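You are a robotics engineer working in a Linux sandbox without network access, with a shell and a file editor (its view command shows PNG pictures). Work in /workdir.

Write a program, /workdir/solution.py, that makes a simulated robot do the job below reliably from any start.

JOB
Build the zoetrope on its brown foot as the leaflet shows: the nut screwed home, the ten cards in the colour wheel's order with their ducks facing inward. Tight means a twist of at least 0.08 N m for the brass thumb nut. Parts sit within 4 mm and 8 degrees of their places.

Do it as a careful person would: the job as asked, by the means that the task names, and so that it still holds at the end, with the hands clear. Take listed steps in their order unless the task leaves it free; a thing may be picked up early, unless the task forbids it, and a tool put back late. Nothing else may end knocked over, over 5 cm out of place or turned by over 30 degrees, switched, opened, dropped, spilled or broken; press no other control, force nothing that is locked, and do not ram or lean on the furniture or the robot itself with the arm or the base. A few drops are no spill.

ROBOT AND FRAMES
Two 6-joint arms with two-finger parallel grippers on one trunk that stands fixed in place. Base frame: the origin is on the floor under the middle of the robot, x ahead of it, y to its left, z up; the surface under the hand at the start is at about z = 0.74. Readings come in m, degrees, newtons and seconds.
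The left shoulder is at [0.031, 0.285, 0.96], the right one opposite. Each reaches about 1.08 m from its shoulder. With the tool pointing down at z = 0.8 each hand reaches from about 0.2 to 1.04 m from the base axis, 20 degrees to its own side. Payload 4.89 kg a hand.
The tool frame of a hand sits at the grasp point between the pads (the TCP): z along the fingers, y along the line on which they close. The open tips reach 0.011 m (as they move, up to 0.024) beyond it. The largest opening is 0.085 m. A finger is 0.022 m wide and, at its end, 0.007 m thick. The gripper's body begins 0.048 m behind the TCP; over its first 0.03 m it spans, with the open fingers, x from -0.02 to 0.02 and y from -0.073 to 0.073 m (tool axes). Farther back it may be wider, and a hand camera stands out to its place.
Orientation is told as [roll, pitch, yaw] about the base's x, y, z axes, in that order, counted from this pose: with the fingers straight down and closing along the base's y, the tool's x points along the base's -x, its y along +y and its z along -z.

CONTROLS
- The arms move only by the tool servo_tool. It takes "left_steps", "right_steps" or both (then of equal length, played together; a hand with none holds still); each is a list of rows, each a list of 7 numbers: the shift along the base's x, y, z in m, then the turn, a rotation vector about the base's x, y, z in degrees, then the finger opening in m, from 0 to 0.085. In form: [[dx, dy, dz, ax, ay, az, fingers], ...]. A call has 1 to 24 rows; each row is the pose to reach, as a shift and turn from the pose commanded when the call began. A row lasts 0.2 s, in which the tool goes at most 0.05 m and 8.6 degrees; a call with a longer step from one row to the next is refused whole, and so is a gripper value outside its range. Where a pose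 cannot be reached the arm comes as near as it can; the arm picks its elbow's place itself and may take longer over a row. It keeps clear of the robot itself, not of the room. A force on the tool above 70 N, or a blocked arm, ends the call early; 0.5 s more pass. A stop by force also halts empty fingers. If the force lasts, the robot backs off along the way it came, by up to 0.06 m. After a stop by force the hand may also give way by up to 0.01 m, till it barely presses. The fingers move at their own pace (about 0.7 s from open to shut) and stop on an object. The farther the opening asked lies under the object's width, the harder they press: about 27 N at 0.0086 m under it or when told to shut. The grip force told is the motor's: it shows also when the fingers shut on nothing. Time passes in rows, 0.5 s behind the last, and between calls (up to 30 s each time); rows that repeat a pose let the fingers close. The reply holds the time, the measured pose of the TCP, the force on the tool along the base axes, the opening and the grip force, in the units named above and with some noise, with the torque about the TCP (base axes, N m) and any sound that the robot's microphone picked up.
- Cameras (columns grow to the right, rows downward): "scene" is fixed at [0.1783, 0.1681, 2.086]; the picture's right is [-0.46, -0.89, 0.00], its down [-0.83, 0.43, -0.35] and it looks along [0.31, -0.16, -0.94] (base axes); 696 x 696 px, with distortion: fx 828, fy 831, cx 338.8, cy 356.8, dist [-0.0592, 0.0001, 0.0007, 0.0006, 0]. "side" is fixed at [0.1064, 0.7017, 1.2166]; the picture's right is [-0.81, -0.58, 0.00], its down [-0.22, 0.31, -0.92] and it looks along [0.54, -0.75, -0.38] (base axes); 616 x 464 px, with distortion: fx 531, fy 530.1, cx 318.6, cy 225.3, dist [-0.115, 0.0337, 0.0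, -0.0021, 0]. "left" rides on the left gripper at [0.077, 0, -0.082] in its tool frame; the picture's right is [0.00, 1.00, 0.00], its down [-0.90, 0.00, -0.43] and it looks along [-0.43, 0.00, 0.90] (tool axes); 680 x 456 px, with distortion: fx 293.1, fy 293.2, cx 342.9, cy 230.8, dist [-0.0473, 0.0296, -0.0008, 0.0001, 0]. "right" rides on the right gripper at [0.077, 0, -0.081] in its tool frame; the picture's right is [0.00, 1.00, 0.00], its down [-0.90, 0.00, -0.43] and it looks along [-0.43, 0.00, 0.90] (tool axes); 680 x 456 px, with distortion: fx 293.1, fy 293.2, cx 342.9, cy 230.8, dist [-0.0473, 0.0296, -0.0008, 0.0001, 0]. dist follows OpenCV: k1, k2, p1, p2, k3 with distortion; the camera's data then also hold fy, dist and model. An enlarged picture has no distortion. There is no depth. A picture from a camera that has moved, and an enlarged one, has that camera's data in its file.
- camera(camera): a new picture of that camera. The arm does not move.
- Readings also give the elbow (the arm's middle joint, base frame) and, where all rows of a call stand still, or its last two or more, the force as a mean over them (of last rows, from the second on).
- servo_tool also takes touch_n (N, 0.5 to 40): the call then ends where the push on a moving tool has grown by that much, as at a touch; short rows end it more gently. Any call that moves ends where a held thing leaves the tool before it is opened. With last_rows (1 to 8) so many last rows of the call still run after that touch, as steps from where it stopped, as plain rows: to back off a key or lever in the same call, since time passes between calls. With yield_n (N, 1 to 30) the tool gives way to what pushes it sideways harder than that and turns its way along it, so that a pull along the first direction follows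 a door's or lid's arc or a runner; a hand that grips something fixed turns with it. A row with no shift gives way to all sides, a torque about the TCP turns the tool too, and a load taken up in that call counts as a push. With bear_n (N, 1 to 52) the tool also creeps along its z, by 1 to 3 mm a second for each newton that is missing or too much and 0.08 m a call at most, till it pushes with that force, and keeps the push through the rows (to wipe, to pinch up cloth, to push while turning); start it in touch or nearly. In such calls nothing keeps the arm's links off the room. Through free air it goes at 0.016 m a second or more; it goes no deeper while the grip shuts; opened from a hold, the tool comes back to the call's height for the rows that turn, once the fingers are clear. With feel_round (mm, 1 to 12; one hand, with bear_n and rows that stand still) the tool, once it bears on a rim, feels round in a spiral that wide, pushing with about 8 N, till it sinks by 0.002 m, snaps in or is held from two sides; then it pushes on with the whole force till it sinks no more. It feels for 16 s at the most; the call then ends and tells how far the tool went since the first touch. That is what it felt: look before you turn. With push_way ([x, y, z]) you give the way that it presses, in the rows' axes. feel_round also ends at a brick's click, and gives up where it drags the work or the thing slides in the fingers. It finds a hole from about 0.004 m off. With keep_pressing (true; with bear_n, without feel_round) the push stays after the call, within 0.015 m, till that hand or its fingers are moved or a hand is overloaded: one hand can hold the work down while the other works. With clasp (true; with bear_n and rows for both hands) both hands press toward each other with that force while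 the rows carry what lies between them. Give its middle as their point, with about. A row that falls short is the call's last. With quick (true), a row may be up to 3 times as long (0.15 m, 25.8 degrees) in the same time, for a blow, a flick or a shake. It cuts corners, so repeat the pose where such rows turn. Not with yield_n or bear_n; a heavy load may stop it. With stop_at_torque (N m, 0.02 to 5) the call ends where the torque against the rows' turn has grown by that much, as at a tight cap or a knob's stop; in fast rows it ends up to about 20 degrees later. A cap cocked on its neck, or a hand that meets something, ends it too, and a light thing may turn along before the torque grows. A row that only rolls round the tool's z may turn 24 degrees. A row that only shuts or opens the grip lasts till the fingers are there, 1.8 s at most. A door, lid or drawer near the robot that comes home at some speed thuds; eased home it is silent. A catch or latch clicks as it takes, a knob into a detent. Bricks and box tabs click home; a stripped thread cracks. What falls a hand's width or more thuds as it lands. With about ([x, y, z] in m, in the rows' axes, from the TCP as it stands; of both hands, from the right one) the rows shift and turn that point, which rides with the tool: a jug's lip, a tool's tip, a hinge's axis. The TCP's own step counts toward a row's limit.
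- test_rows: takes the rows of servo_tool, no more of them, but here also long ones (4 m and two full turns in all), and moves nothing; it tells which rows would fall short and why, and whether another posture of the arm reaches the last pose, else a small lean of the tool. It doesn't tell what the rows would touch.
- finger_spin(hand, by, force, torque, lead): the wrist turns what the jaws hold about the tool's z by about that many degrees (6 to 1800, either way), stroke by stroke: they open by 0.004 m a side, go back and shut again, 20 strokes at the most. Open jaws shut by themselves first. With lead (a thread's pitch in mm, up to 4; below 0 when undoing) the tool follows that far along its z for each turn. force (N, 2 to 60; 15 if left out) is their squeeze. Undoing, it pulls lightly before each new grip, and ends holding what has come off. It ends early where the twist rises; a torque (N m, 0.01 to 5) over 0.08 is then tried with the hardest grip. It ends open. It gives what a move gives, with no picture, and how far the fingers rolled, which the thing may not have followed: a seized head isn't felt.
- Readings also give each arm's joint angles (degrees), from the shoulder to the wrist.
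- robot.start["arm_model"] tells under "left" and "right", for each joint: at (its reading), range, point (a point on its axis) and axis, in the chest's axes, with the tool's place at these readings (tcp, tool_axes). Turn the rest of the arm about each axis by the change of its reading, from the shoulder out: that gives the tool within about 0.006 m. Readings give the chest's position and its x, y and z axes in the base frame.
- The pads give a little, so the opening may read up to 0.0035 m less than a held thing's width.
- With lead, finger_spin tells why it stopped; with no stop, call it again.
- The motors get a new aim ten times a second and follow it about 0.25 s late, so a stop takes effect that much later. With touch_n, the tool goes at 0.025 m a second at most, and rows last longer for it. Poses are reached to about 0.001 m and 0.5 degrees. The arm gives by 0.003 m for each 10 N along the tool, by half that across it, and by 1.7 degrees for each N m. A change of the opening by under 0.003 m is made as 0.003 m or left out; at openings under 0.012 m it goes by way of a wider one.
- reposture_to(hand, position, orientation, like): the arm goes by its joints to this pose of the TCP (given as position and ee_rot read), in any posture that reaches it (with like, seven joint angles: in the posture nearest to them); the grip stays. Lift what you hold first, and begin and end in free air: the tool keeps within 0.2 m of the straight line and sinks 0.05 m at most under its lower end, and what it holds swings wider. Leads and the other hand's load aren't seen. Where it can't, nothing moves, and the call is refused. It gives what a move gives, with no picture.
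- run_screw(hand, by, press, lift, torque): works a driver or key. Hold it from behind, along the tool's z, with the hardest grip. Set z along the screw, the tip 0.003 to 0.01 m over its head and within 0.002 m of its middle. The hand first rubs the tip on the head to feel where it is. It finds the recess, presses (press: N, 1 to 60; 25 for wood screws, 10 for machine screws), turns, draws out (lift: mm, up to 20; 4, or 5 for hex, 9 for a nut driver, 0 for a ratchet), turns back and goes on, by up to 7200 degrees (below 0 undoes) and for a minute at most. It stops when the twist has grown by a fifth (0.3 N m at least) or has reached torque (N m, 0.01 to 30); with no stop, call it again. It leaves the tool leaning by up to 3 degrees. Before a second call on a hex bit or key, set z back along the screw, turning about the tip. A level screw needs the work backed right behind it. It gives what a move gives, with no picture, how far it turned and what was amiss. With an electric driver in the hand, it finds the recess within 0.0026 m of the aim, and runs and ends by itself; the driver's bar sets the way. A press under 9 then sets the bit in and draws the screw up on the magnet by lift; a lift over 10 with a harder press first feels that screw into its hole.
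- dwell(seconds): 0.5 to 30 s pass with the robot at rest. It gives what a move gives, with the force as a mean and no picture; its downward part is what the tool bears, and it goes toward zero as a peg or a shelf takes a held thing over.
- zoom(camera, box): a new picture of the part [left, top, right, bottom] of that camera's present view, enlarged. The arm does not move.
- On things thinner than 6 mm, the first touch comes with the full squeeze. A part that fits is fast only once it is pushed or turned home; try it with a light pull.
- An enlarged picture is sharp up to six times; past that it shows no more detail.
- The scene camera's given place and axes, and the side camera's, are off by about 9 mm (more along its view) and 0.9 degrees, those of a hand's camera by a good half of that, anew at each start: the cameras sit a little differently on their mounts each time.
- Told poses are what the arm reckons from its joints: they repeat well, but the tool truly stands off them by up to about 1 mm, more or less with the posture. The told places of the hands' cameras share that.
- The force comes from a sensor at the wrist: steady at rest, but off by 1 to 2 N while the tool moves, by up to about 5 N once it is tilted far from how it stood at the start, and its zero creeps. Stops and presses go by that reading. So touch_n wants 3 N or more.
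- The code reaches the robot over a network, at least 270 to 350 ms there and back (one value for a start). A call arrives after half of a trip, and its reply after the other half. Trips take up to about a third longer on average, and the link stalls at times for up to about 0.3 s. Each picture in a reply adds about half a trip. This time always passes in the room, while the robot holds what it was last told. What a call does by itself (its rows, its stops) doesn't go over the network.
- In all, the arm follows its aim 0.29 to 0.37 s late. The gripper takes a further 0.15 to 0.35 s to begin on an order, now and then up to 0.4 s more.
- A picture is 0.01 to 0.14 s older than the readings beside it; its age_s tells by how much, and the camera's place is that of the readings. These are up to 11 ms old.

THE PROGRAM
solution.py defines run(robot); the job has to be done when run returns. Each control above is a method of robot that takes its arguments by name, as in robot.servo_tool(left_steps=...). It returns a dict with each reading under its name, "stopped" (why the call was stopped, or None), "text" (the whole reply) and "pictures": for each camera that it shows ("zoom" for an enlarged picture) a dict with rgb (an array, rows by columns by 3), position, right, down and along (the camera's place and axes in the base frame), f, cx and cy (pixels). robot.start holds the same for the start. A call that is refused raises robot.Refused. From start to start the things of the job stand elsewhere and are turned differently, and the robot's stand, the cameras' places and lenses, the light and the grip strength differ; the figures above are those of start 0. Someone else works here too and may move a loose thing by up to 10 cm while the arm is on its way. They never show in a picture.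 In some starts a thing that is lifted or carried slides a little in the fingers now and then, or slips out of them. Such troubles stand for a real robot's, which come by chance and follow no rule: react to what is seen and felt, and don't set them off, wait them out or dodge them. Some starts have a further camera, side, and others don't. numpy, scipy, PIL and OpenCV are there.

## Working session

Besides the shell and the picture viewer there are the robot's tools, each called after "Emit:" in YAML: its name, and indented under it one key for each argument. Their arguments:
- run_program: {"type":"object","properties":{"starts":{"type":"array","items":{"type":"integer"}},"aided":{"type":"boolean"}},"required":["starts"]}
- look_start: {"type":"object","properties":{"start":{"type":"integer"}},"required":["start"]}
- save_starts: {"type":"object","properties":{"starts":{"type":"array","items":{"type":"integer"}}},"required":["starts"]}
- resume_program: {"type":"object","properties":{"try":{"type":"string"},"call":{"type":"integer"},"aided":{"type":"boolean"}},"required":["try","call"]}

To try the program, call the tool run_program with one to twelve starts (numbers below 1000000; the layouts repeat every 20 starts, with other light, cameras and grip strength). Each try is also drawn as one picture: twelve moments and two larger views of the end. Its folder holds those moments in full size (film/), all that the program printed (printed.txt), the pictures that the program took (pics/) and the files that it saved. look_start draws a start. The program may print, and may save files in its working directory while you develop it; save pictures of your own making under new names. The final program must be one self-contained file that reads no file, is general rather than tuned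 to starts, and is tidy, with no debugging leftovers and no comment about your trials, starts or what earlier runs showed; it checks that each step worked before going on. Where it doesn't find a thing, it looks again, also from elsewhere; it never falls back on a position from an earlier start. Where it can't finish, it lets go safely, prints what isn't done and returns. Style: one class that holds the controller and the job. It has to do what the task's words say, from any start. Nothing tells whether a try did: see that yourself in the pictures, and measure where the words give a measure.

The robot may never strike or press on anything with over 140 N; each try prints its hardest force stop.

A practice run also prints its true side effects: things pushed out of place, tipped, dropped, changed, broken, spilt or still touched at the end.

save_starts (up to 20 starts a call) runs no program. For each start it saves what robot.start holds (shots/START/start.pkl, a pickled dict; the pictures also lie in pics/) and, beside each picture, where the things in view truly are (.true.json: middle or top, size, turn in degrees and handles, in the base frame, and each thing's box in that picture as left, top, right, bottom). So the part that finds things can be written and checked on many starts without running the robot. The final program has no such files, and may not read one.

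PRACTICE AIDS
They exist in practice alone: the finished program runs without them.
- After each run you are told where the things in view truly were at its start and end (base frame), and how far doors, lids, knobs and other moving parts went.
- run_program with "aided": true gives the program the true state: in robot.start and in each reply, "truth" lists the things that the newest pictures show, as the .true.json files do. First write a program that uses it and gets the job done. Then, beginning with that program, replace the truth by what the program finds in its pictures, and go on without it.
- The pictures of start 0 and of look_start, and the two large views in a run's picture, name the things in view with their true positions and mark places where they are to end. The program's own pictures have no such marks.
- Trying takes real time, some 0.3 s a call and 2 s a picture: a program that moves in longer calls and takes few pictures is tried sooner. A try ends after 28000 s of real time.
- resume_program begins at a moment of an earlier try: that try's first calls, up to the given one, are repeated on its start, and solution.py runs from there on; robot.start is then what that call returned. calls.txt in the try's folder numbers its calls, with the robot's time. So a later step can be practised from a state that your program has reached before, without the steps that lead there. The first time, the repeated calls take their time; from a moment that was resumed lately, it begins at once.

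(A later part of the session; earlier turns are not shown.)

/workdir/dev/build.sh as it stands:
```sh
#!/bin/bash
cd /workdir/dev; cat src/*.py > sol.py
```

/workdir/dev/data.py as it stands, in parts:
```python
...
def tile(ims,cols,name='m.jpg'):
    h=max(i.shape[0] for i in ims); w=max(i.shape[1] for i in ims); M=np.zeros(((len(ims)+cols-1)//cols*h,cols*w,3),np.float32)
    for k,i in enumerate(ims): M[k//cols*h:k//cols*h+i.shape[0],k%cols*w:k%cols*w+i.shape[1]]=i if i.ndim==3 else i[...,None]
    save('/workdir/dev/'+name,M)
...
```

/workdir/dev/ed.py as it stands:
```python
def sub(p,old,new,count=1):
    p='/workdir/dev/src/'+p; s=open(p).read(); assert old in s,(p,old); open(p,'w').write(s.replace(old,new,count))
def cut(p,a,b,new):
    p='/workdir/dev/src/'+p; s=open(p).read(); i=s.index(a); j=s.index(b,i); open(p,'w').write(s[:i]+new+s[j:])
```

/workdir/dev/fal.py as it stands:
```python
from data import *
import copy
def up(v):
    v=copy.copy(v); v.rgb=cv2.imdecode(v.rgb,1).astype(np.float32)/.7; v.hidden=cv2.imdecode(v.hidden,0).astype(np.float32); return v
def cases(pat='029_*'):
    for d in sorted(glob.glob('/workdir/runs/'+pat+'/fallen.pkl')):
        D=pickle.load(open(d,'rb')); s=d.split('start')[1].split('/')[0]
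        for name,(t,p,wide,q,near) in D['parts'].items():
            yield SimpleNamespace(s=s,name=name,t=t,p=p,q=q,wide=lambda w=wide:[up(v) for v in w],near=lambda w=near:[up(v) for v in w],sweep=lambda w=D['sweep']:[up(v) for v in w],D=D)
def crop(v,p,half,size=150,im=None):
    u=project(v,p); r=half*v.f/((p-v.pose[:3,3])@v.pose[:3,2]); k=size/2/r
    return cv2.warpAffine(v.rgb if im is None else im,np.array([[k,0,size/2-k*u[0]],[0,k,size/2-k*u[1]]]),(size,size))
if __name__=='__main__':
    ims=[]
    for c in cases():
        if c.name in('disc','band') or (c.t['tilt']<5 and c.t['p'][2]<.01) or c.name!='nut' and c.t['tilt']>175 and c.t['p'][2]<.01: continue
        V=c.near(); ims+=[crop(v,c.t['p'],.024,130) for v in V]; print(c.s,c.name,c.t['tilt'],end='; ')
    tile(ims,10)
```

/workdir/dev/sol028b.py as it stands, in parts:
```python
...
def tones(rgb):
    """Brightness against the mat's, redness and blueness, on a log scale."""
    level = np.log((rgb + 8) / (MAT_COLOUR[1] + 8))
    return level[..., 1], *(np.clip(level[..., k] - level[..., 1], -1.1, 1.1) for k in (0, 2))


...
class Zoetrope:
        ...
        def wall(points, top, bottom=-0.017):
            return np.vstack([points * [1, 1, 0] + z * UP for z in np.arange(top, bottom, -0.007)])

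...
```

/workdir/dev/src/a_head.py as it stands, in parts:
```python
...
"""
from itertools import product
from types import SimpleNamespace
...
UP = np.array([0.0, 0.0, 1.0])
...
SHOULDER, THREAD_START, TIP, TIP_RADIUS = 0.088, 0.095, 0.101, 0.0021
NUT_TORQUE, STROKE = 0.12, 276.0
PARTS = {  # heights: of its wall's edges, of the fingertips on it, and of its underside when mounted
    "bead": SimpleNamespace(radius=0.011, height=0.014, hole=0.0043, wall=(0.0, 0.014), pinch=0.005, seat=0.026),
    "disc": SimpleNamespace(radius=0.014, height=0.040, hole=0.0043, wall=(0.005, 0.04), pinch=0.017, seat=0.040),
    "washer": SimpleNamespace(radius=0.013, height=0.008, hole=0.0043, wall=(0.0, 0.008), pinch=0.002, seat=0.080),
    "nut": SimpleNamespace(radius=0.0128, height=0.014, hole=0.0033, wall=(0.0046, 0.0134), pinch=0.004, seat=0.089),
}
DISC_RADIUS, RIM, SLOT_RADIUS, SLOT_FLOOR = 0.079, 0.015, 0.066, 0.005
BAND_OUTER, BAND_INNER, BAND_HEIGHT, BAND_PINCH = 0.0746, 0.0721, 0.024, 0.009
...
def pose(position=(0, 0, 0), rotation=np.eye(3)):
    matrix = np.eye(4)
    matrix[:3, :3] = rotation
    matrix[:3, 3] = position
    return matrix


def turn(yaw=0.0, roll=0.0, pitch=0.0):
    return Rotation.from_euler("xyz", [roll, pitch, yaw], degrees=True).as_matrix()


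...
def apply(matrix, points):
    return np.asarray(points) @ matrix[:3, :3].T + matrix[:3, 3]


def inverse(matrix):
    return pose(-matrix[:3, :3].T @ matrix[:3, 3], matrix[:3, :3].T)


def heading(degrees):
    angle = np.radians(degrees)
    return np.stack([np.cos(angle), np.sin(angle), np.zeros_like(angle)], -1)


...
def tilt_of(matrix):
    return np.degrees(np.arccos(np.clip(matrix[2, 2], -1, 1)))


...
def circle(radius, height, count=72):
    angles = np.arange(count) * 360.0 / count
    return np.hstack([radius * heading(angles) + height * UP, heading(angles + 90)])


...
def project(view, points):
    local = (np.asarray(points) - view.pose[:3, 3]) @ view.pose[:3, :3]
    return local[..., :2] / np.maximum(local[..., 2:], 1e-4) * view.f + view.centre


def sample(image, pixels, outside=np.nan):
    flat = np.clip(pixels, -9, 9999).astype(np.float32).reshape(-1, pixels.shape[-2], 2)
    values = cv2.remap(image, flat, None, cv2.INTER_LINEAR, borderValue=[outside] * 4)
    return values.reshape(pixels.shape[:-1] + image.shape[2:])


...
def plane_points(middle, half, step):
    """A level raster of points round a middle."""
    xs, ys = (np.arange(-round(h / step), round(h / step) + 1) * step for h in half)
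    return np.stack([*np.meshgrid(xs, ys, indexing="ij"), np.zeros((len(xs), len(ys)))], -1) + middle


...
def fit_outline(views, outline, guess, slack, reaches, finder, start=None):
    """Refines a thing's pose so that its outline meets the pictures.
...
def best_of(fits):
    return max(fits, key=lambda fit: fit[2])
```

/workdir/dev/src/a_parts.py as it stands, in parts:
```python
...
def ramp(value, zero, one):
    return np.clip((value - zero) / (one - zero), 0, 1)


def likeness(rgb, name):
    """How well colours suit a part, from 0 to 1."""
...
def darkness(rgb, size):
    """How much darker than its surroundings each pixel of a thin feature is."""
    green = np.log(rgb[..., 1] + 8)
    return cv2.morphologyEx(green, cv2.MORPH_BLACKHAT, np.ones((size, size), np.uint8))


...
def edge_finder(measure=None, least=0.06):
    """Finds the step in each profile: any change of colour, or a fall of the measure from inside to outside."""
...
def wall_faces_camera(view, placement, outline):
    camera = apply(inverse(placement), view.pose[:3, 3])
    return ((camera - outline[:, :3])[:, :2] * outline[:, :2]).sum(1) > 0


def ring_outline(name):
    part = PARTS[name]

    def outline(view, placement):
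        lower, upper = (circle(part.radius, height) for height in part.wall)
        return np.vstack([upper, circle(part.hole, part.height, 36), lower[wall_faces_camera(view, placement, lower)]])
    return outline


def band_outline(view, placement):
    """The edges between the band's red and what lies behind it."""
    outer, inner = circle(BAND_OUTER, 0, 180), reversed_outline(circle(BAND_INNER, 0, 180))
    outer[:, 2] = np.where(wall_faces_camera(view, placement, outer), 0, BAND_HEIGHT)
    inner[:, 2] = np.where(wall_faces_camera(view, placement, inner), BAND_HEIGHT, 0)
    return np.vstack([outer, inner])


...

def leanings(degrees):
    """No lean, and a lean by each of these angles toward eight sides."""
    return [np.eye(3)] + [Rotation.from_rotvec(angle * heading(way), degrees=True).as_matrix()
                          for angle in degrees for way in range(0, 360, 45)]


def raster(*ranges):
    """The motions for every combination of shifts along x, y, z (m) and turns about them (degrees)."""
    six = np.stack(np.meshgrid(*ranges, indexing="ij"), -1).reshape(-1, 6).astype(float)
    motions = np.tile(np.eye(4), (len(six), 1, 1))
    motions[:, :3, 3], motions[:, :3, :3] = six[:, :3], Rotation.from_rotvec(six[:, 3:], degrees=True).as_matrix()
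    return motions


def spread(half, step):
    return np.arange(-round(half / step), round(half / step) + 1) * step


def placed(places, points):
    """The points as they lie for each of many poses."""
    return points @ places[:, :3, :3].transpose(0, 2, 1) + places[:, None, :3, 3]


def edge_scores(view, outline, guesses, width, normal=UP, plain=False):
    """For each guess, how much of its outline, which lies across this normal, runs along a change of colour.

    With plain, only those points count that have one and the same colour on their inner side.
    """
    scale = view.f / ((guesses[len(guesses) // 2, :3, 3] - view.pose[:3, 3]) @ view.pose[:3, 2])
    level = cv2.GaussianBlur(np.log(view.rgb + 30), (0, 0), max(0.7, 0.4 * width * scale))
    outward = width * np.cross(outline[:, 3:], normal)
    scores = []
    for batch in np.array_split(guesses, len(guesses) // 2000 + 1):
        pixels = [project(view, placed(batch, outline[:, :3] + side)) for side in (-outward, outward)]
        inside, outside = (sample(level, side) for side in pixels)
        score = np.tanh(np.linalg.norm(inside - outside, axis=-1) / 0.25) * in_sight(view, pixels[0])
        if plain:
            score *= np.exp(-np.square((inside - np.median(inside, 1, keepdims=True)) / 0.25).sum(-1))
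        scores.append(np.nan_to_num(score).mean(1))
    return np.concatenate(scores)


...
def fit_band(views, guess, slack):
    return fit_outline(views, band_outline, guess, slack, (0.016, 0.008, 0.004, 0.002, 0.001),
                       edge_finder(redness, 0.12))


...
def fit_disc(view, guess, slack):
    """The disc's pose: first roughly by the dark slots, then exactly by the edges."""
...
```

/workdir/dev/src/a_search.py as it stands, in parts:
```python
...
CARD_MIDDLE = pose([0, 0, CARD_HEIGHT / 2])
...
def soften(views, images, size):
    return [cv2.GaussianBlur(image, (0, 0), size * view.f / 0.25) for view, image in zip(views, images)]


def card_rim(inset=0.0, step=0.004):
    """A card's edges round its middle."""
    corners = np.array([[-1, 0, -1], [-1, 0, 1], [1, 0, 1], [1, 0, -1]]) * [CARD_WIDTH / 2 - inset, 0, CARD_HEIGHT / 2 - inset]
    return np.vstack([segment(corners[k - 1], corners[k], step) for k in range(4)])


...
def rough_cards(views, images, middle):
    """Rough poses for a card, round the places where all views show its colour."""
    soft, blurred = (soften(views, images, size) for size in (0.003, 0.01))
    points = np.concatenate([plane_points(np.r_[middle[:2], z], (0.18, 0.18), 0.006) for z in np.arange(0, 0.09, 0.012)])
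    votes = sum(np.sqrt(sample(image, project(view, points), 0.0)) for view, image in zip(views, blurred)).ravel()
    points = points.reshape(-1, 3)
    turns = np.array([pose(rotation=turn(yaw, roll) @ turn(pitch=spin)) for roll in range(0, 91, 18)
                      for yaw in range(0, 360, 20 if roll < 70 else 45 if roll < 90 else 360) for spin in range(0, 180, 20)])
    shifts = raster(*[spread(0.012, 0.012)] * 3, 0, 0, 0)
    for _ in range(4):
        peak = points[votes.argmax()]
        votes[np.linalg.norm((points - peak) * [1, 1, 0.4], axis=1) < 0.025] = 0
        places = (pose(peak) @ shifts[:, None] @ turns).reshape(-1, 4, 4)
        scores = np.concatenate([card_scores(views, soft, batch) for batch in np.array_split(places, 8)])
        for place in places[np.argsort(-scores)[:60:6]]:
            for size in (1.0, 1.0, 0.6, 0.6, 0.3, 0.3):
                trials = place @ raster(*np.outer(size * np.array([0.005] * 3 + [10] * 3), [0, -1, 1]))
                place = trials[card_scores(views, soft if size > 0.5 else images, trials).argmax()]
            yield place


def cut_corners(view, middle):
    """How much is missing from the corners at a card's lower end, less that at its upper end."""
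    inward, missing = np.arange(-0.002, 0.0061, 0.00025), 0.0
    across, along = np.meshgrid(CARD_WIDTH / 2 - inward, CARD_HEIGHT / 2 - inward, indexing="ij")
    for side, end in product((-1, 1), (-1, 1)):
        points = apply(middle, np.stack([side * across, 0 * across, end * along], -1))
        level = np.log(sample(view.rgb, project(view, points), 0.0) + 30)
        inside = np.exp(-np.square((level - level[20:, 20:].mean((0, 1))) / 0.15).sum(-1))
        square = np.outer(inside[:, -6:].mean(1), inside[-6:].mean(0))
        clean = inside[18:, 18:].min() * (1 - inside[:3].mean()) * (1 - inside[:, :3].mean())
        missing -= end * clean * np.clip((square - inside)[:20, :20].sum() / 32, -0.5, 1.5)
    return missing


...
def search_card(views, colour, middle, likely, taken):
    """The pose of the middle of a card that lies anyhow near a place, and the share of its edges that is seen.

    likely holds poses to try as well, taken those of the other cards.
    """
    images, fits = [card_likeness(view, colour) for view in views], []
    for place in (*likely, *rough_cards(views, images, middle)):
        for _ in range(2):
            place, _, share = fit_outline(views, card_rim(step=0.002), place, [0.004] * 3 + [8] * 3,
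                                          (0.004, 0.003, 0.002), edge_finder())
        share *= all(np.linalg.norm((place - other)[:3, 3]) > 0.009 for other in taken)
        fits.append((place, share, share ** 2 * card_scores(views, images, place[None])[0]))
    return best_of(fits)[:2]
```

View /workdir/dev/m.jpg

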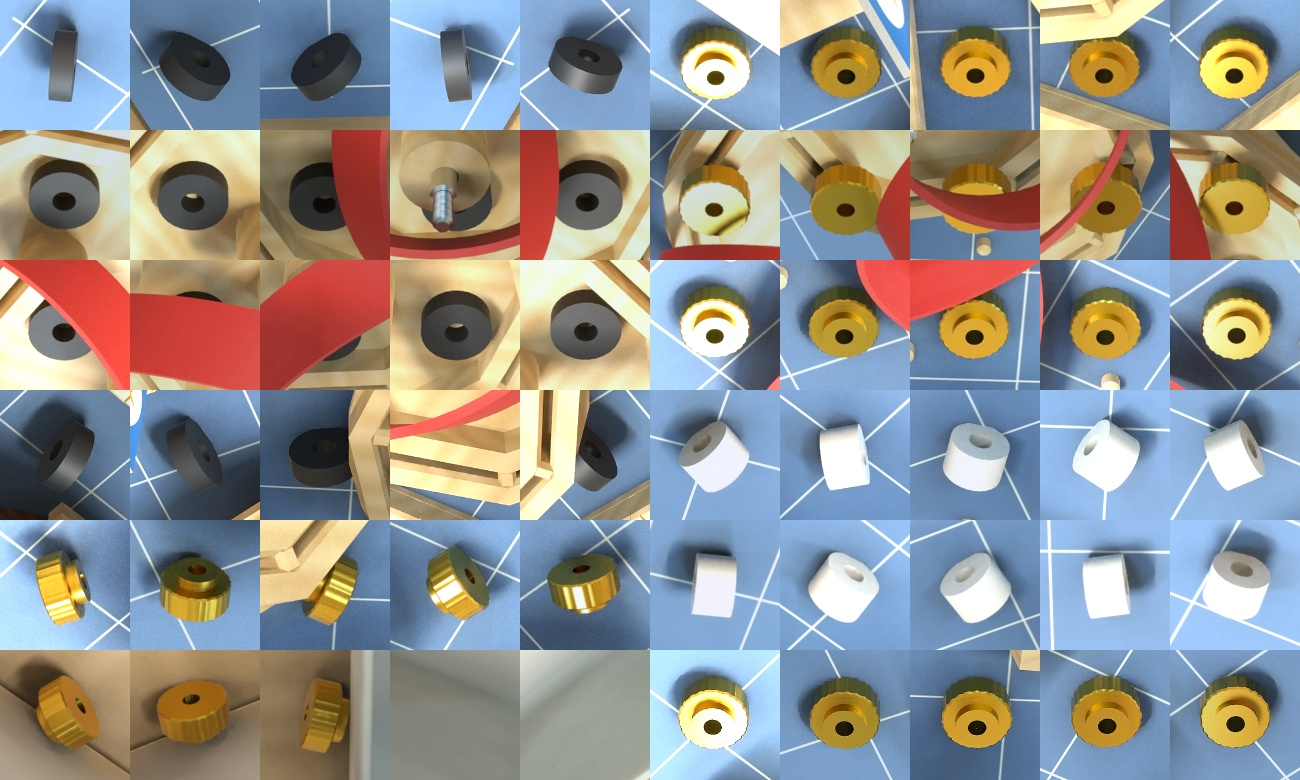

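```bash
cd /workdir/dev; cat > /tmp/e.py <<'EOF'
import sys; sys.path.insert(0,'/workdir/dev')
from ed import *
sub('a_head.py','NUT_TORQUE, STROKE = 0.12, 276.0','NUT_BOSS, NUT_TORQUE, STROKE = 0.0075, 0.12, 276.0')
cut('a_parts.py','def ring_outline(name):','def band_outline(','''def ring_outline(name):
    part = PARTS[name]

    def outline(view, placement):
        above = apply(inverse(placement), view.pose[:3, 3])[2] > part.height / 2
        far, near = (circle(part.radius, height) for height in (part.wall if above else part.wall[::-1]))
        boss = circle(NUT_BOSS, 0, 36 * (name == "nut" and not above))
        return np.vstack([near, circle(part.hole, part.height * above, 36), boss,
                          far[wall_faces_camera(view, placement, far)]])
    return outline


''')
sub('a_head.py','angles = np.arange(count) * 360.0 / count','angles = np.linspace(0, 360, count, endpoint=False)')
sub('a_head.py','np.hstack([radius * heading(angles) + height * UP','np.hstack([radius * heading(angles) + height * UP')
sub('a_parts.py','def edge_scores(','''def climb(score, place, steps, sizes):
    """Improves a pose by trying shifts and turns, of these steps times each size in turn."""
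    for size in sizes:
        trials = place @ raster(*([0, -size * step, size * step] if step else 0 for step in steps))
        place = trials[score(trials).argmax()]
    return place


def edge_scores(''')
cut('a_search.py','''            for size in (1.0, 1.0, 0.6, 0.6, 0.3, 0.3):''','''def cut_corners''','''            place = climb(partial(card_scores, views, soft), place, [0.005] * 3 + [10] * 3, (1, 1, 0.6, 0.6))
            yield climb(partial(card_scores, views, images), place, [0.005] * 3 + [10] * 3, (0.3, 0.3))


''')
sub('a_head.py','from itertools import product','from functools import partial\nfrom itertools import product')
sub('a_search.py','''    return best_of(fits)[:2]
''','''    return best_of(fits)[:2]


# ---------------------------------------------------------------- a round part that has fallen

def shape_of(name):
    """Points on a thing's rims, in its own frame."""
    if name in ("card", "width", "length"):
        return apply(CARD_MIDDLE, card_rim(step=0.006)[:, :3])
    if name == "band":
        rims = [(BAND_OUTER, 0), (BAND_OUTER, BAND_HEIGHT)]
    else:
        rims = [(PARTS[name].radius, height) for height in PARTS[name].wall]
        rims += {"nut": [(NUT_BOSS, 0)], "disc": [(DISC_RADIUS, 0), (DISC_RADIUS, RIM)]}.get(name, [])
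    return np.vstack([circle(*rim, 36)[:, :3] for rim in rims])


def upside_down(name, place):
    return place @ pose(shape_of(name)[:, 2].max() * UP, turn(roll=180))


def peaks_of(scores, points, apart, count):
    """The indices of the best scores whose points lie apart."""
    for _ in range(count):
        yield scores.argmax()
        scores = np.where(np.linalg.norm(points - points[scores.argmax()], axis=1) < apart, -9, scores)


def silhouette_scores(views, images, shape, width, places):
    """How well a part's colour ends at its silhouette, for each of many poses."""
    rims, total = placed(places, shape), 0.0
    for view, image in zip(views, images):
        ways = np.cross(places[0, :3, 3] - view.pose[:3, 3], heading(np.arange(0, 360, 15)) @ view.pose[:3, :3].T)
        ways /= np.linalg.norm(ways, axis=1, keepdims=True)
        points = np.take_along_axis(rims, (rims @ ways.T).argmax(1)[..., None], 1)
        inside, outside = (sample(image, project(view, points + side * ways), 0.0) for side in (-width, width))
        total = total + (inside - outside).mean(1)
    return total / len(views)


def search_ring(views, name, middle):
    """Fits for a bead, washer or nut that lies anyhow near a place."""
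    images = [(likeness(view.rgb, name) * (1 - view.hidden)).astype(np.float32) for view in views]
    sharp, soft, core, surround = (soften(views, images, size) for size in (0.0005, 0.002, 0.004, 0.016))
    points = np.concatenate([plane_points(np.r_[middle[:2], z], (0.16, 0.16), 0.004)
                             for z in np.arange(-0.01, 0.1, 0.008)])
    votes = sum(np.sqrt(sample(np.maximum(blob - round_it, 0), project(view, points), 0.0))
                for view, blob, round_it in zip(views, core, surround))
    centred = pose(-PARTS[name].height / 2 * UP)
    shape, turns = apply(centred, shape_of(name)[::2]), [pose(rotation=lean) for lean in leanings([30, 60, 90], 20)]
    for peak in peaks_of(votes.ravel(), points.reshape(-1, 3), 0.02, 3):
        places = pose(points.reshape(-1, 3)[peak]) @ raster(*[spread(0.004, 0.004)] * 3, 0, 0, 0)[:, None] @ turns
        places, rough = places.reshape(-1, 4, 4), partial(silhouette_scores, views, soft, shape, 0.002)
        for place in places[np.argsort(-rough(places))[:12:4]]:
            place = climb(rough, place, [0.002] * 3 + [10, 10, 0], (1, 1, 1, 0.5))
            place = climb(partial(silhouette_scores, views, sharp, shape, 0.001), place,
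                          [0.001] * 3 + [5, 5, 0], (1, 1, 0.5, 0.5)) @ centred
            for guess in (place, upside_down(name, place)):
                for _ in range(2):
                    fit = fit_outline(views, ring_outline(name), guess, [0.002] * 3 + [8, 8, 1e-3],
                                      (0.002, 0.001, 0.0007), edge_finder())
                    guess = fit[0]
                yield fit


def search_hoop(views, name, middle):
    """Fits for the band or the disc where it leans on something near a place, by its red wall or its dark slots."""
    def score(images, places):
        marks = [placed(places, circle(radius, 0, 20)[:, :3]) for radius in radii]
        return sum(sample(image, project(view, marks[0]), 0.0).mean(1) - sample(image, project(view, marks[1]), 0.0).mean(1)
                   for view, image in zip(views, images))

    if name == "band":
        radii, height, images = (BAND_OUTER, 0.045), BAND_HEIGHT / 2, [likeness(view.rgb, name) for view in views]
    else:
        radii, height = (SLOT_RADIUS, 0.04), RIM
        images = [ramp(darkness(view.rgb, int(0.008 * view.f / 0.27) | 1), 0.1, 0.5) for view in views]
    images = [(image * (1 - view.hidden)).astype(np.float32) for view, image in zip(views, images)]
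    soft, blurred = (soften(views, images, size) for size in (0.002, 0.007))
    shifts = pose(middle * [1, 1, 0]) @ raster(spread(0.12, 0.015), spread(0.12, 0.015), np.arange(0, 0.12, 0.015), 0, 0, 0)
    places = np.array([shifts @ pose(rotation=lean) for lean in leanings([20, 40, 60, 80], 30)])
    scores, places = np.concatenate([score(blurred, batch) for batch in places]), places.reshape(-1, 4, 4)
    rough = [climb(partial(score, blurred), places[peak], [0.007] * 3 + [7, 7, 0], (1, 1, 1, 0.5))
             for peak in peaks_of(scores, places[:, :3, 3] + 0.07 * places[:, :3, 2], 0.025, 20)]
    rough = np.array([climb(partial(score, soft), place, [0.003] * 3 + [3, 3, 0], (1, 1, 1, 0.5)) for place in rough])
    for place in rough[np.argsort(-score(soft, rough))[:3]] @ pose(-height * UP):
        if name == "band":
            yield fit_band(views, place, [0.01, 0.01, 0.01, 8, 8, 1e-3])
            continue
        for view in sorted(views, key=lambda view: -view.pose[:3, 3] @ place[:3, 2])[:2]:
            yield fit_disc(view, place, [0.006, 0.006, 0.008, 8, 8, 20])
''')
sub('a_parts.py','''def leanings(degrees):
    """No lean, and a lean by each of these angles toward eight sides."""''','''def leanings(degrees, step=45):
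    """No lean, and a lean by each of these angles toward all sides."""''')
sub('a_parts.py','for way in range(0, 360, 45)]','for way in range(0, 360, step)]')
EOF
python3 /tmp/e.py; ./build.sh; cat > t54.py <<'EOF'
from fal import *
import time
from multiprocessing import Pool
C=[c for c in cases(sys.argv[2] if len(sys.argv)>2 else '029_*') if c.name in sys.argv[1].split(',')]
def job(i):
    c=C[i]; out='%s %-6s t%3d'%(c.s,c.name,c.t['tilt'])
    for V,p in ((c.wide(),c.p),(c.near(),c.q)):
        t0=time.time(); F=list((search_hoop if c.name in('band','disc') else search_ring)(V,c.name,p)); P,_,sh=best_of(F)
        mid=lambda P:apply(P,shape_of(c.name)[:,2].max()/2*UP)
        other=max([f[2] for f in F if np.linalg.norm(mid(f[0])-mid(P))>.006]+[0]); flip=max([f[2] for f in F if np.linalg.norm(mid(f[0])-mid(P))<.006 and f[0][:3,2]@P[:3,2]<0]+[0])
        out+=' | err %5.1f tilt %3.0f sh %.2f oth %.2f flip %.2f %.0fs'%(np.linalg.norm(mid(P)-c.t['p'])*1e3,tilt_of(P),sh,other,flip,time.time()-t0)
    return out
cv2.setNumThreads(1)
for o in Pool(2).imap(job,range(len(C))): print(o)
EOF
export OMP_NUM_THREADS=1 OPENBLAS_NUM_THREADS=1; time python3 t54.py bead,washer,nut,disc,band
```

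```text
2016 washer t 90 | err   0.5 tilt  90 sh 0.78 oth 0.18 flip 0.78 2s | err   0.4 tilt  90 sh 0.74 oth 0.31 flip 0.74 2s
2016 nut    t  0 | err   4.1 tilt 177 sh 0.52 oth 0.27 flip 0.27 2s | err   2.1 tilt  59 sh 0.20 oth 0.15 flip 0.15 2s
2016 band   t 36 | err   0.5 tilt  36 sh 0.58 oth 0.00 flip 0.00 2s | err   0.4 tilt  36 sh 0.60 oth 0.00 flip 0.00 2s
2018 washer t  0 | err   0.7 tilt 178 sh 0.67 oth 0.10 flip 0.66 2s | err   0.6 tilt   0 sh 0.88 oth 0.17 flip 0.88 2s
2018 nut    t180 | err   2.3 tilt  29 sh 0.32 oth 0.27 flip 0.31 2s | err   4.0 tilt  43 sh 0.26 oth 0.25 flip 0.23 2s
2018 band   t 36 | err   0.5 tilt  36 sh 0.53 oth 0.00 flip 0.00 2s | err   0.6 tilt  36 sh 0.59 oth 0.00 flip 0.00 2s
2028 washer t  1 | err   0.8 tilt 178 sh 0.53 oth 0.25 flip 0.53 2s | err   0.7 tilt   1 sh 0.63 oth 0.18 flip 0.62 2s
2028 nut    t  1 | err   3.0 tilt  71 sh 0.27 oth 0.00 flip 0.26 2s | err   0.7 tilt   1 sh 0.67 oth 0.00 flip 0.23 2s
2028 band   t 37 | err   0.5 tilt  37 sh 0.49 oth 0.00 flip 0.00 1s | err   0.5 tilt  37 sh 0.50 oth 0.00 flip 0.00 2s
2040 washer t  0 | err 108.5 tilt  79 sh 0.24 oth 0.18 flip 0.23 1s | err   1.5 tilt 152 sh 0.14 oth 0.05 flip 0.14 2s
2040 nut    t180 | err   4.4 tilt   2 sh 0.53 oth 0.27 flip 0.34 2s | err   2.6 tilt  29 sh 0.24 oth 0.18 flip 0.19 2s
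2040 band   t 35 | err   0.7 tilt  35 sh 0.56 oth 0.00 flip 0.00 2s | err   0.6 tilt  35 sh 0.54 oth 0.00 flip 0.00 2s
2047 washer t 90 | err   0.2 tilt  90 sh 0.53 oth 0.17 flip 0.53 2s | err   0.2 tilt  90 sh 0.60 oth 0.19 flip 0.60 2s
2047 nut    t  0 | err   8.3 tilt  90 sh 0.29 oth 0.22 flip 0.24 2s | err   2.0 tilt  40 sh 0.19 oth 0.15 flip 0.17 3s
2047 band   t 38 | err   0.4 tilt  38 sh 0.59 oth 0.00 flip 0.00 2s | err   0.3 tilt  38 sh 0.60 oth 0.00 flip 0.00 2s
2048 bead   t 90 | err   3.2 tilt  65 sh 0.33 oth 0.24 flip 0.32 2s | err   0.5 tilt  90 sh 0.76 oth 0.00 flip 0.76 2s
2048 washer t  0 | err   0.6 tilt   0 sh 0.62 oth 0.24 flip 0.62 2s | err   0.4 tilt   0 sh 0.87 oth 0.00 flip 0.87 2s
2048 nut    t  0 | err   9.9 tilt 119 sh 0.28 oth 0.28 flip 0.22 2s | err   1.5 tilt  42 sh 0.23 oth 0.14 flip 0.19 3s
2048 disc   t 54 | err   0.4 tilt  54 sh 0.65 oth 0.00 flip 0.00 2s | err  17.8 tilt  49 sh 0.22 oth 0.21 flip 0.00 4s
2052 washer t  0 | err   0.5 tilt   1 sh 0.67 oth 0.32 flip 0.67 2s | err   0.3 tilt   0 sh 0.82 oth 0.17 flip 0.82 2s
2052 nut    t 90 | err   0.4 tilt  89 sh 0.44 oth 0.30 flip 0.28 2s | err   0.4 tilt  90 sh 0.57 oth 0.26 flip 0.27 3s
2052 disc   t 56 | err   0.5 tilt  56 sh 0.72 oth 0.25 flip 0.00 2s | err   0.5 tilt  56 sh 0.76 oth 0.30 flip 0.00 3s
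2053 bead   t 90 | err   3.4 tilt  35 sh 0.31 oth 0.06 flip 0.30 2s | err  51.5 tilt  66 sh 0.28 oth 0.18 flip 0.28 2s
2053 washer t  0 | err   0.7 tilt   0 sh 0.61 oth 0.00 flip 0.61 2s | err   0.6 tilt   0 sh 0.74 oth 0.00 flip 0.74 2s
2053 nut    t 90 | err 445.0 tilt  71 sh 0.31 oth 0.25 flip 0.25 2s | err   0.5 tilt  89 sh 0.36 oth 0.14 flip 0.27 2s
2053 disc   t 47 | err   3.2 tilt  47 sh 0.35 oth 0.21 flip 0.00 3s | err  10.5 tilt  47 sh 0.28 oth 0.22 flip 0.00 3s
2077 washer t180 | err 269.8 tilt  52 sh 0.25 oth 0.21 flip 0.24 2s | err   0.8 tilt 180 sh 0.72 oth 0.00 flip 0.72 2s
2077 nut    t  0 | err   1.2 tilt  27 sh 0.26 oth 0.18 flip 0.22 2s | err   4.2 tilt  89 sh 0.15 oth 0.13 flip 0.15 2s
2077 disc   t 56 | err   0.7 tilt  56 sh 0.64 oth 0.18 flip 0.00 3s | err   0.5 tilt  56 sh 0.59 oth 0.00 flip 0.00 3s
2092 washer t  0 | err   0.4 tilt   0 sh 0.91 oth 0.18 flip 0.91 2s | err   0.4 tilt   0 sh 0.86 oth 0.00 flip 0.86 2s
2092 nut    t180 | err   4.6 tilt  36 sh 0.38 oth 0.20 flip 0.32 2s | err   4.3 tilt   0 sh 0.63 oth 0.20 flip 0.24 2s
2092 disc   t 42 | err   0.6 tilt  42 sh 0.71 oth 0.26 flip 0.00 2s | err   9.1 tilt  27 sh 0.30 oth 0.30 flip 0.00 3s
real	1m11.885s
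user	2m15.854s
sys	0m1.816s
```

```bash
cd /workdir/dev; cat > t55.py <<'EOF'
from fal import *
ims=[]
for c in cases():
    if (c.s,c.name) not in (('2016','nut'),('2018','nut'),('2077','nut'),('2053','bead'),('2048','bead'),('2053','nut'),('2028','nut')): continue
    V=c.near()[:3]
    for v in V:
        l,r,b=tones(v.rgb)
        ims+=[crop(v,c.t['p'],.024,110),crop(v,c.t['p'],.024,110,255*likeness(v.rgb,c.name)),crop(v,c.t['p'],.024,110,128+116*b),crop(v,c.t['p'],.024,110,128+116*r)]
tile(ims,12)
EOF
python3 t55.py
```

```text
(no output)
```

View /workdir/dev/m.jpg

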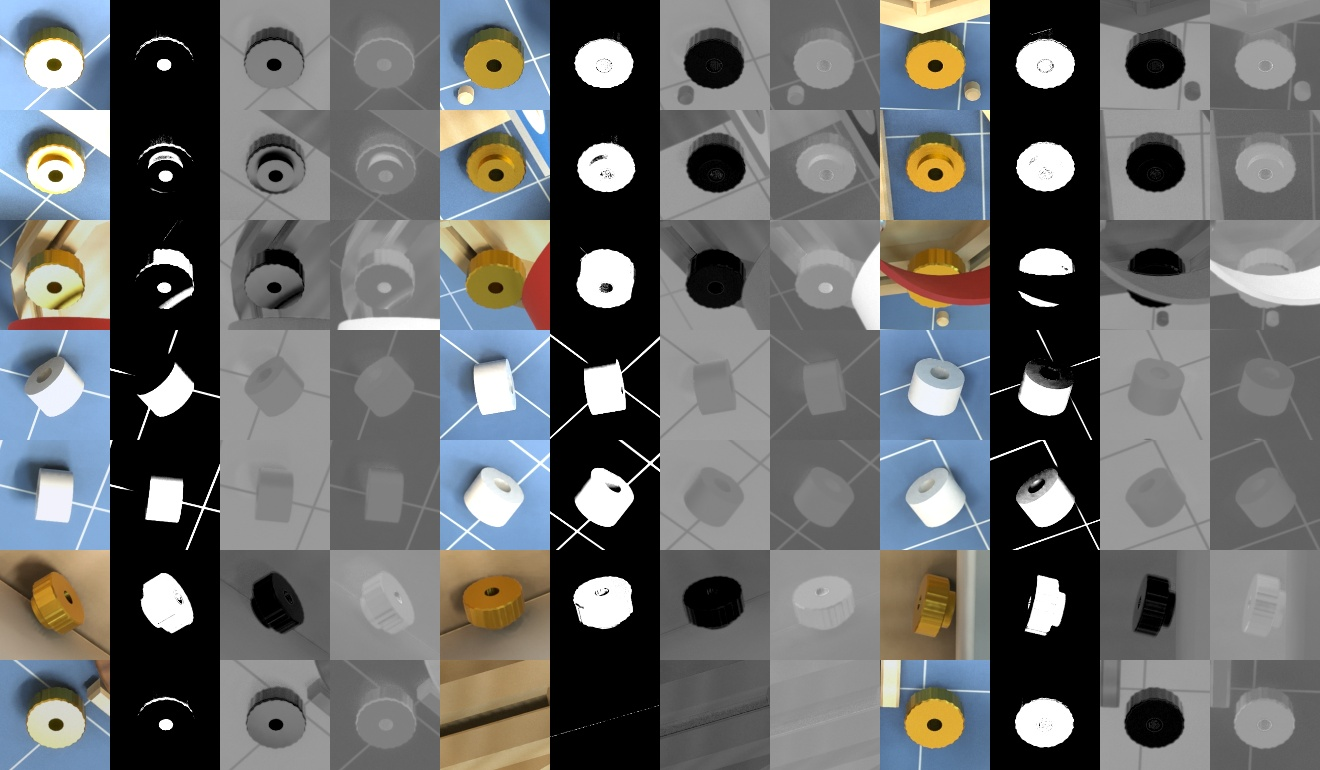

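```bash
cd /workdir/dev; cat > /tmp/e.py <<'EOF'
import sys; sys.path.insert(0,'/workdir/dev')
from ed import *
sub('a_search.py','''    return place @ pose(shape_of(name)[:, 2].max() * UP, turn(roll=180))''','''    """A ring's pose once it is turned over with its wall staying in place."""
    return place @ pose(sum(PARTS[name].wall) * UP, turn(roll=180))''')
cut('a_search.py','def silhouette_scores(','def search_hoop(','''def silhouette_scores(views, levels, shape, width, places):
    """How much of a shape's silhouette runs along a change of colour, for each of many poses."""
    rims, total = placed(places, shape), 0.0
    for view, level in zip(views, levels):
        ways = np.cross(places[0, :3, 3] - view.pose[:3, 3], heading(np.arange(0, 360, 15)) @ view.pose[:3, :3].T)
        ways /= np.linalg.norm(ways, axis=1, keepdims=True)
        points = np.take_along_axis(rims, (rims @ ways.T).argmax(1)[..., None], 1)
        inside, outside = (sample(level, project(view, points + side * ways)) for side in (-width, width))
        total = total + np.nan_to_num(np.tanh(np.linalg.norm(inside - outside, axis=-1) / 0.4)).mean(1)
    return total


def search_ring(views, name, middle):
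    """Fits for a bead, washer or nut that lies anyhow near a place."""
    images = [(likeness(view.rgb, name) * (1 - view.hidden)).astype(np.float32) for view in views]
    core, surround = (soften(views, images, size) for size in (0.005, 0.018))
    sharp, soft = (soften(views, [np.log(view.rgb + 30) for view in views], size) for size in (0.0004, 0.001))
    points = np.concatenate([plane_points(np.r_[middle[:2], z], (0.16, 0.16), 0.004)
                             for z in np.arange(-0.01, 0.1, 0.008)])
    votes = sum(np.sqrt(sample(np.maximum(blob - round_it, 0), project(view, points), 0.0))
                for view, blob, round_it in zip(views, core, surround))
    points, centred = points.reshape(-1, 3), pose(-np.mean(PARTS[name].wall) * UP)
    wall = apply(centred, shape_of(name)[:72:2])
    rough, fine = partial(silhouette_scores, views, soft, wall, 0.002), partial(silhouette_scores, views, sharp, wall, 0.0008)
    turns = np.array([pose(rotation=lean) for lean in leanings([30, 60, 90], 20)])
    shifts = raster(spread(0.003, 0.003), spread(0.003, 0.003), spread(0.009, 0.003), 0, 0, 0)
    for peak in peaks_of(votes.ravel(), points, 0.02, 4):
        places = (pose(points[peak]) @ shifts[:, None] @ turns).reshape(-1, 4, 4)
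        for start in peaks_of(rough(places), places[:, :3, 2] ** 2, 0.2, 3):
            place = climb(rough, places[start], [0.0015] * 3 + [10, 10, 0], (1, 1, 1))
            place = climb(fine, place, [0.001] * 3 + [5, 5, 0], (1, 1, 0.5)) @ centred
            for guess in (place, upside_down(name, place))[:1 + (name == "nut")]:
                yield fit_outline(views, ring_outline(name), guess, [0.002] * 3 + [8, 8, 1e-3],
                                  (0.002, 0.0015, 0.001, 0.0007), edge_finder())


''')
EOF
python3 /tmp/e.py; ./build.sh; export OMP_NUM_THREADS=1 OPENBLAS_NUM_THREADS=1; time python3 t54.py bead,washer,nut
```

```text
2016 washer t 90 | err   0.5 tilt  90 sh 0.78 oth 0.39 flip 0.00 2s | err   0.4 tilt  90 sh 0.74 oth 0.37 flip 0.16 2s
2016 nut    t  0 | err   0.6 tilt   0 sh 0.68 oth 0.29 flip 0.50 2s | err   0.4 tilt   0 sh 0.78 oth 0.21 flip 0.48 2s
2018 washer t  0 | err   0.7 tilt   0 sh 0.65 oth 0.28 flip 0.00 2s | err   0.6 tilt   0 sh 0.87 oth 0.22 flip 0.18 2s
2018 nut    t180 | err   4.3 tilt   0 sh 0.55 oth 0.31 flip 0.50 2s | err   4.3 tilt   0 sh 0.53 oth 0.25 flip 0.53 2s
2028 washer t  1 | err   0.8 tilt   1 sh 0.54 oth 0.30 flip 0.00 2s | err   1.0 tilt  50 sh 0.17 oth 0.15 flip 0.00 2s
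2028 nut    t  1 | err   0.9 tilt   3 sh 0.43 oth 0.25 flip 0.36 2s | err   0.7 tilt   1 sh 0.67 oth 0.18 flip 0.44 2s
2040 washer t  0 | err 104.7 tilt  52 sh 0.30 oth 0.25 flip 0.00 2s | err  29.3 tilt  42 sh 0.23 oth 0.21 flip 0.00 2s
2040 nut    t180 | err   2.2 tilt  24 sh 0.33 oth 0.30 flip 0.30 2s | err   0.6 tilt 180 sh 0.55 oth 0.22 flip 0.54 2s
2047 washer t 90 | err   0.2 tilt  90 sh 0.53 oth 0.30 flip 0.27 2s | err   0.2 tilt  90 sh 0.60 oth 0.16 flip 0.00 2s
2047 nut    t  0 | err   2.1 tilt  53 sh 0.29 oth 0.29 flip 0.23 2s | err   7.7 tilt 116 sh 0.21 oth 0.21 flip 0.20 2s
2048 bead   t 90 | err   0.5 tilt  89 sh 0.62 oth 0.27 flip 0.61 1s | err   0.5 tilt  90 sh 0.77 oth 0.19 flip 0.17 2s
2048 washer t  0 | err   0.6 tilt   0 sh 0.62 oth 0.41 flip 0.22 1s | err   0.4 tilt   0 sh 0.87 oth 0.19 flip 0.00 1s
2048 nut    t  0 | err   2.0 tilt  44 sh 0.32 oth 0.27 flip 0.27 2s | err   0.5 tilt   0 sh 0.71 oth 0.20 flip 0.47 2s
2052 washer t  0 | err   0.5 tilt   0 sh 0.63 oth 0.30 flip 0.00 1s | err   0.3 tilt   0 sh 0.82 oth 0.16 flip 0.24 1s
2052 nut    t 90 | err   0.5 tilt  88 sh 0.47 oth 0.35 flip 0.40 2s | err   0.4 tilt  90 sh 0.57 oth 0.21 flip 0.47 3s
2053 bead   t 90 | err   0.8 tilt  88 sh 0.76 oth 0.28 flip 0.31 1s | err   0.8 tilt  90 sh 0.71 oth 0.15 flip 0.17 2s
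2053 washer t  0 | err   0.7 tilt   0 sh 0.60 oth 0.23 flip 0.24 1s | err   0.6 tilt   0 sh 0.74 oth 0.16 flip 0.18 2s
2053 nut    t 90 | err 474.6 tilt  56 sh 0.23 oth 0.22 flip 0.21 2s | err   0.5 tilt  89 sh 0.36 oth 0.18 flip 0.28 2s
2077 washer t180 | err 261.1 tilt 100 sh 0.25 oth 0.23 flip 0.00 1s | err   0.8 tilt   0 sh 0.72 oth 0.15 flip 0.13 2s
2077 nut    t  0 | err   0.5 tilt   2 sh 0.52 oth 0.27 flip 0.40 2s | err  27.9 tilt  60 sh 0.21 oth 0.21 flip 0.20 2s
2092 washer t  0 | err   0.4 tilt   0 sh 0.91 oth 0.20 flip 0.20 1s | err   0.4 tilt   0 sh 0.85 oth 0.18 flip 0.00 2s
2092 nut    t180 | err   0.5 tilt 179 sh 0.74 oth 0.38 flip 0.68 2s | err   0.6 tilt 180 sh 0.65 oth 0.22 flip 0.62 3s
real	0m44.996s
user	1m20.222s
sys	0m3.678s
```

```bash
cd /workdir/dev; ls; wc -l src/*.py; cat build.sh final.sh ed.py
```

```text
C.pkl
D.pkl
R.pkl
RF.pkl
__pycache__
base.py
base2.py
build.sh
calls.py
cams.pkl
cams9.pkl
d1.txt
d2.txt
data.py
dump.py
dump2.py
ed.py
edge_401.pkl
edge_407.pkl
edge_408.pkl
edge_409.pkl
edge_416.pkl
edge_418.pkl
fal.py
final.py
final.sh
final_027.py
harness.py
lean.py
m.jpg
m2.jpg
mont.py
nut.py
o1.png
o1.txt
o16.png
o2.txt
o3.png
rows.pkl
scene_0.jpg
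scene_12.jpg
scene_18.jpg
scene_6.jpg
set2_221.pkl
set2_222.pkl
set2_223.pkl
set2_224.pkl
set2_226.pkl
set2_228.pkl
set2_230.pkl
set2_233.pkl
set2_238.pkl
set_221.pkl
set_222.pkl
set_223.pkl
set_224.pkl
set_226.pkl
set_228.pkl
set_229.pkl
set_230.pkl
set_231.pkl
set_233.pkl
set_238.pkl
sheet.py
show.sh
side_0.jpg
side_12.jpg
side_18.jpg
side_6.jpg
slides.py
sol.py
sol012.py
sol015.py
sol016.py
sol017.py
sol021.py
sol028.py
sol028b.py
src
src_018
src_021
src_old
t1.py
t10.py
t11.py
t12.py
t13.py
t14.py
t15.py
t16.py
t17.py
t18.py
t19.py
t2.py
t20.py
t21.py
t22.py
t23.py
t24.py
t25.py
t26.py
t27.py
t28.py
t29.py
t3.py
t30.py
t31.py
t32.py
t33.py
t34.py
t35.py
t36.py
t37.py
t38.py
t39.py
t4.py
t40.py
t41.py
t42.py
t43.py
t44.py
t45.py
t46.py
t47.py
t48.py
t49.py
t5.py
t50.py
t51.py
t52.py
t53.py
t54.py
t55.py
t6.py
t7.py
t8.py
t9.py
top_500.pkl
top_503.pkl
top_506.pkl
top_511.pkl
tr.py
vis.py
wrap016.py
wrap018.py
wrap021.py
wrap028.py
wrap029.py
   249 src/a_head.py
   342 src/a_parts.py
   204 src/a_search.py
   369 src/b_robot.py
   763 src/c_job.py
  1927 total
#!/bin/bash
cd /workdir/dev; cat src/*.py > sol.py
#!/bin/bash
# strips the development lines
cd /workdir/dev; ./build.sh; grep -v '#DBG' sol.py | cat -s > /tmp/f.py
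python3 - <<'PY'
import re
s=open('/workdir/dev/sol.py').read()
s='\n'.join(l for l in s.split('\n') if '#DBG' not in l)
s=re.sub(r'\n\n\n+(    [^ ])',r'\n\n\1',s)
s=re.sub(r'\n\n\n\n+',r'\n\n\n',s)
open('/workdir/dev/final.py','w').write(s)
compile(s,'final.py','exec')
print(len(s.split('\n')),'lines')
PY
def sub(p,old,new,count=1):
    p='/workdir/dev/src/'+p; s=open(p).read(); assert old in s,(p,old); open(p,'w').write(s.replace(old,new,count))
def cut(p,a,b,new):
    p='/workdir/dev/src/'+p; s=open(p).read(); i=s.index(a); j=s.index(b,i); open(p,'w').write(s[:i]+new+s[j:])
```

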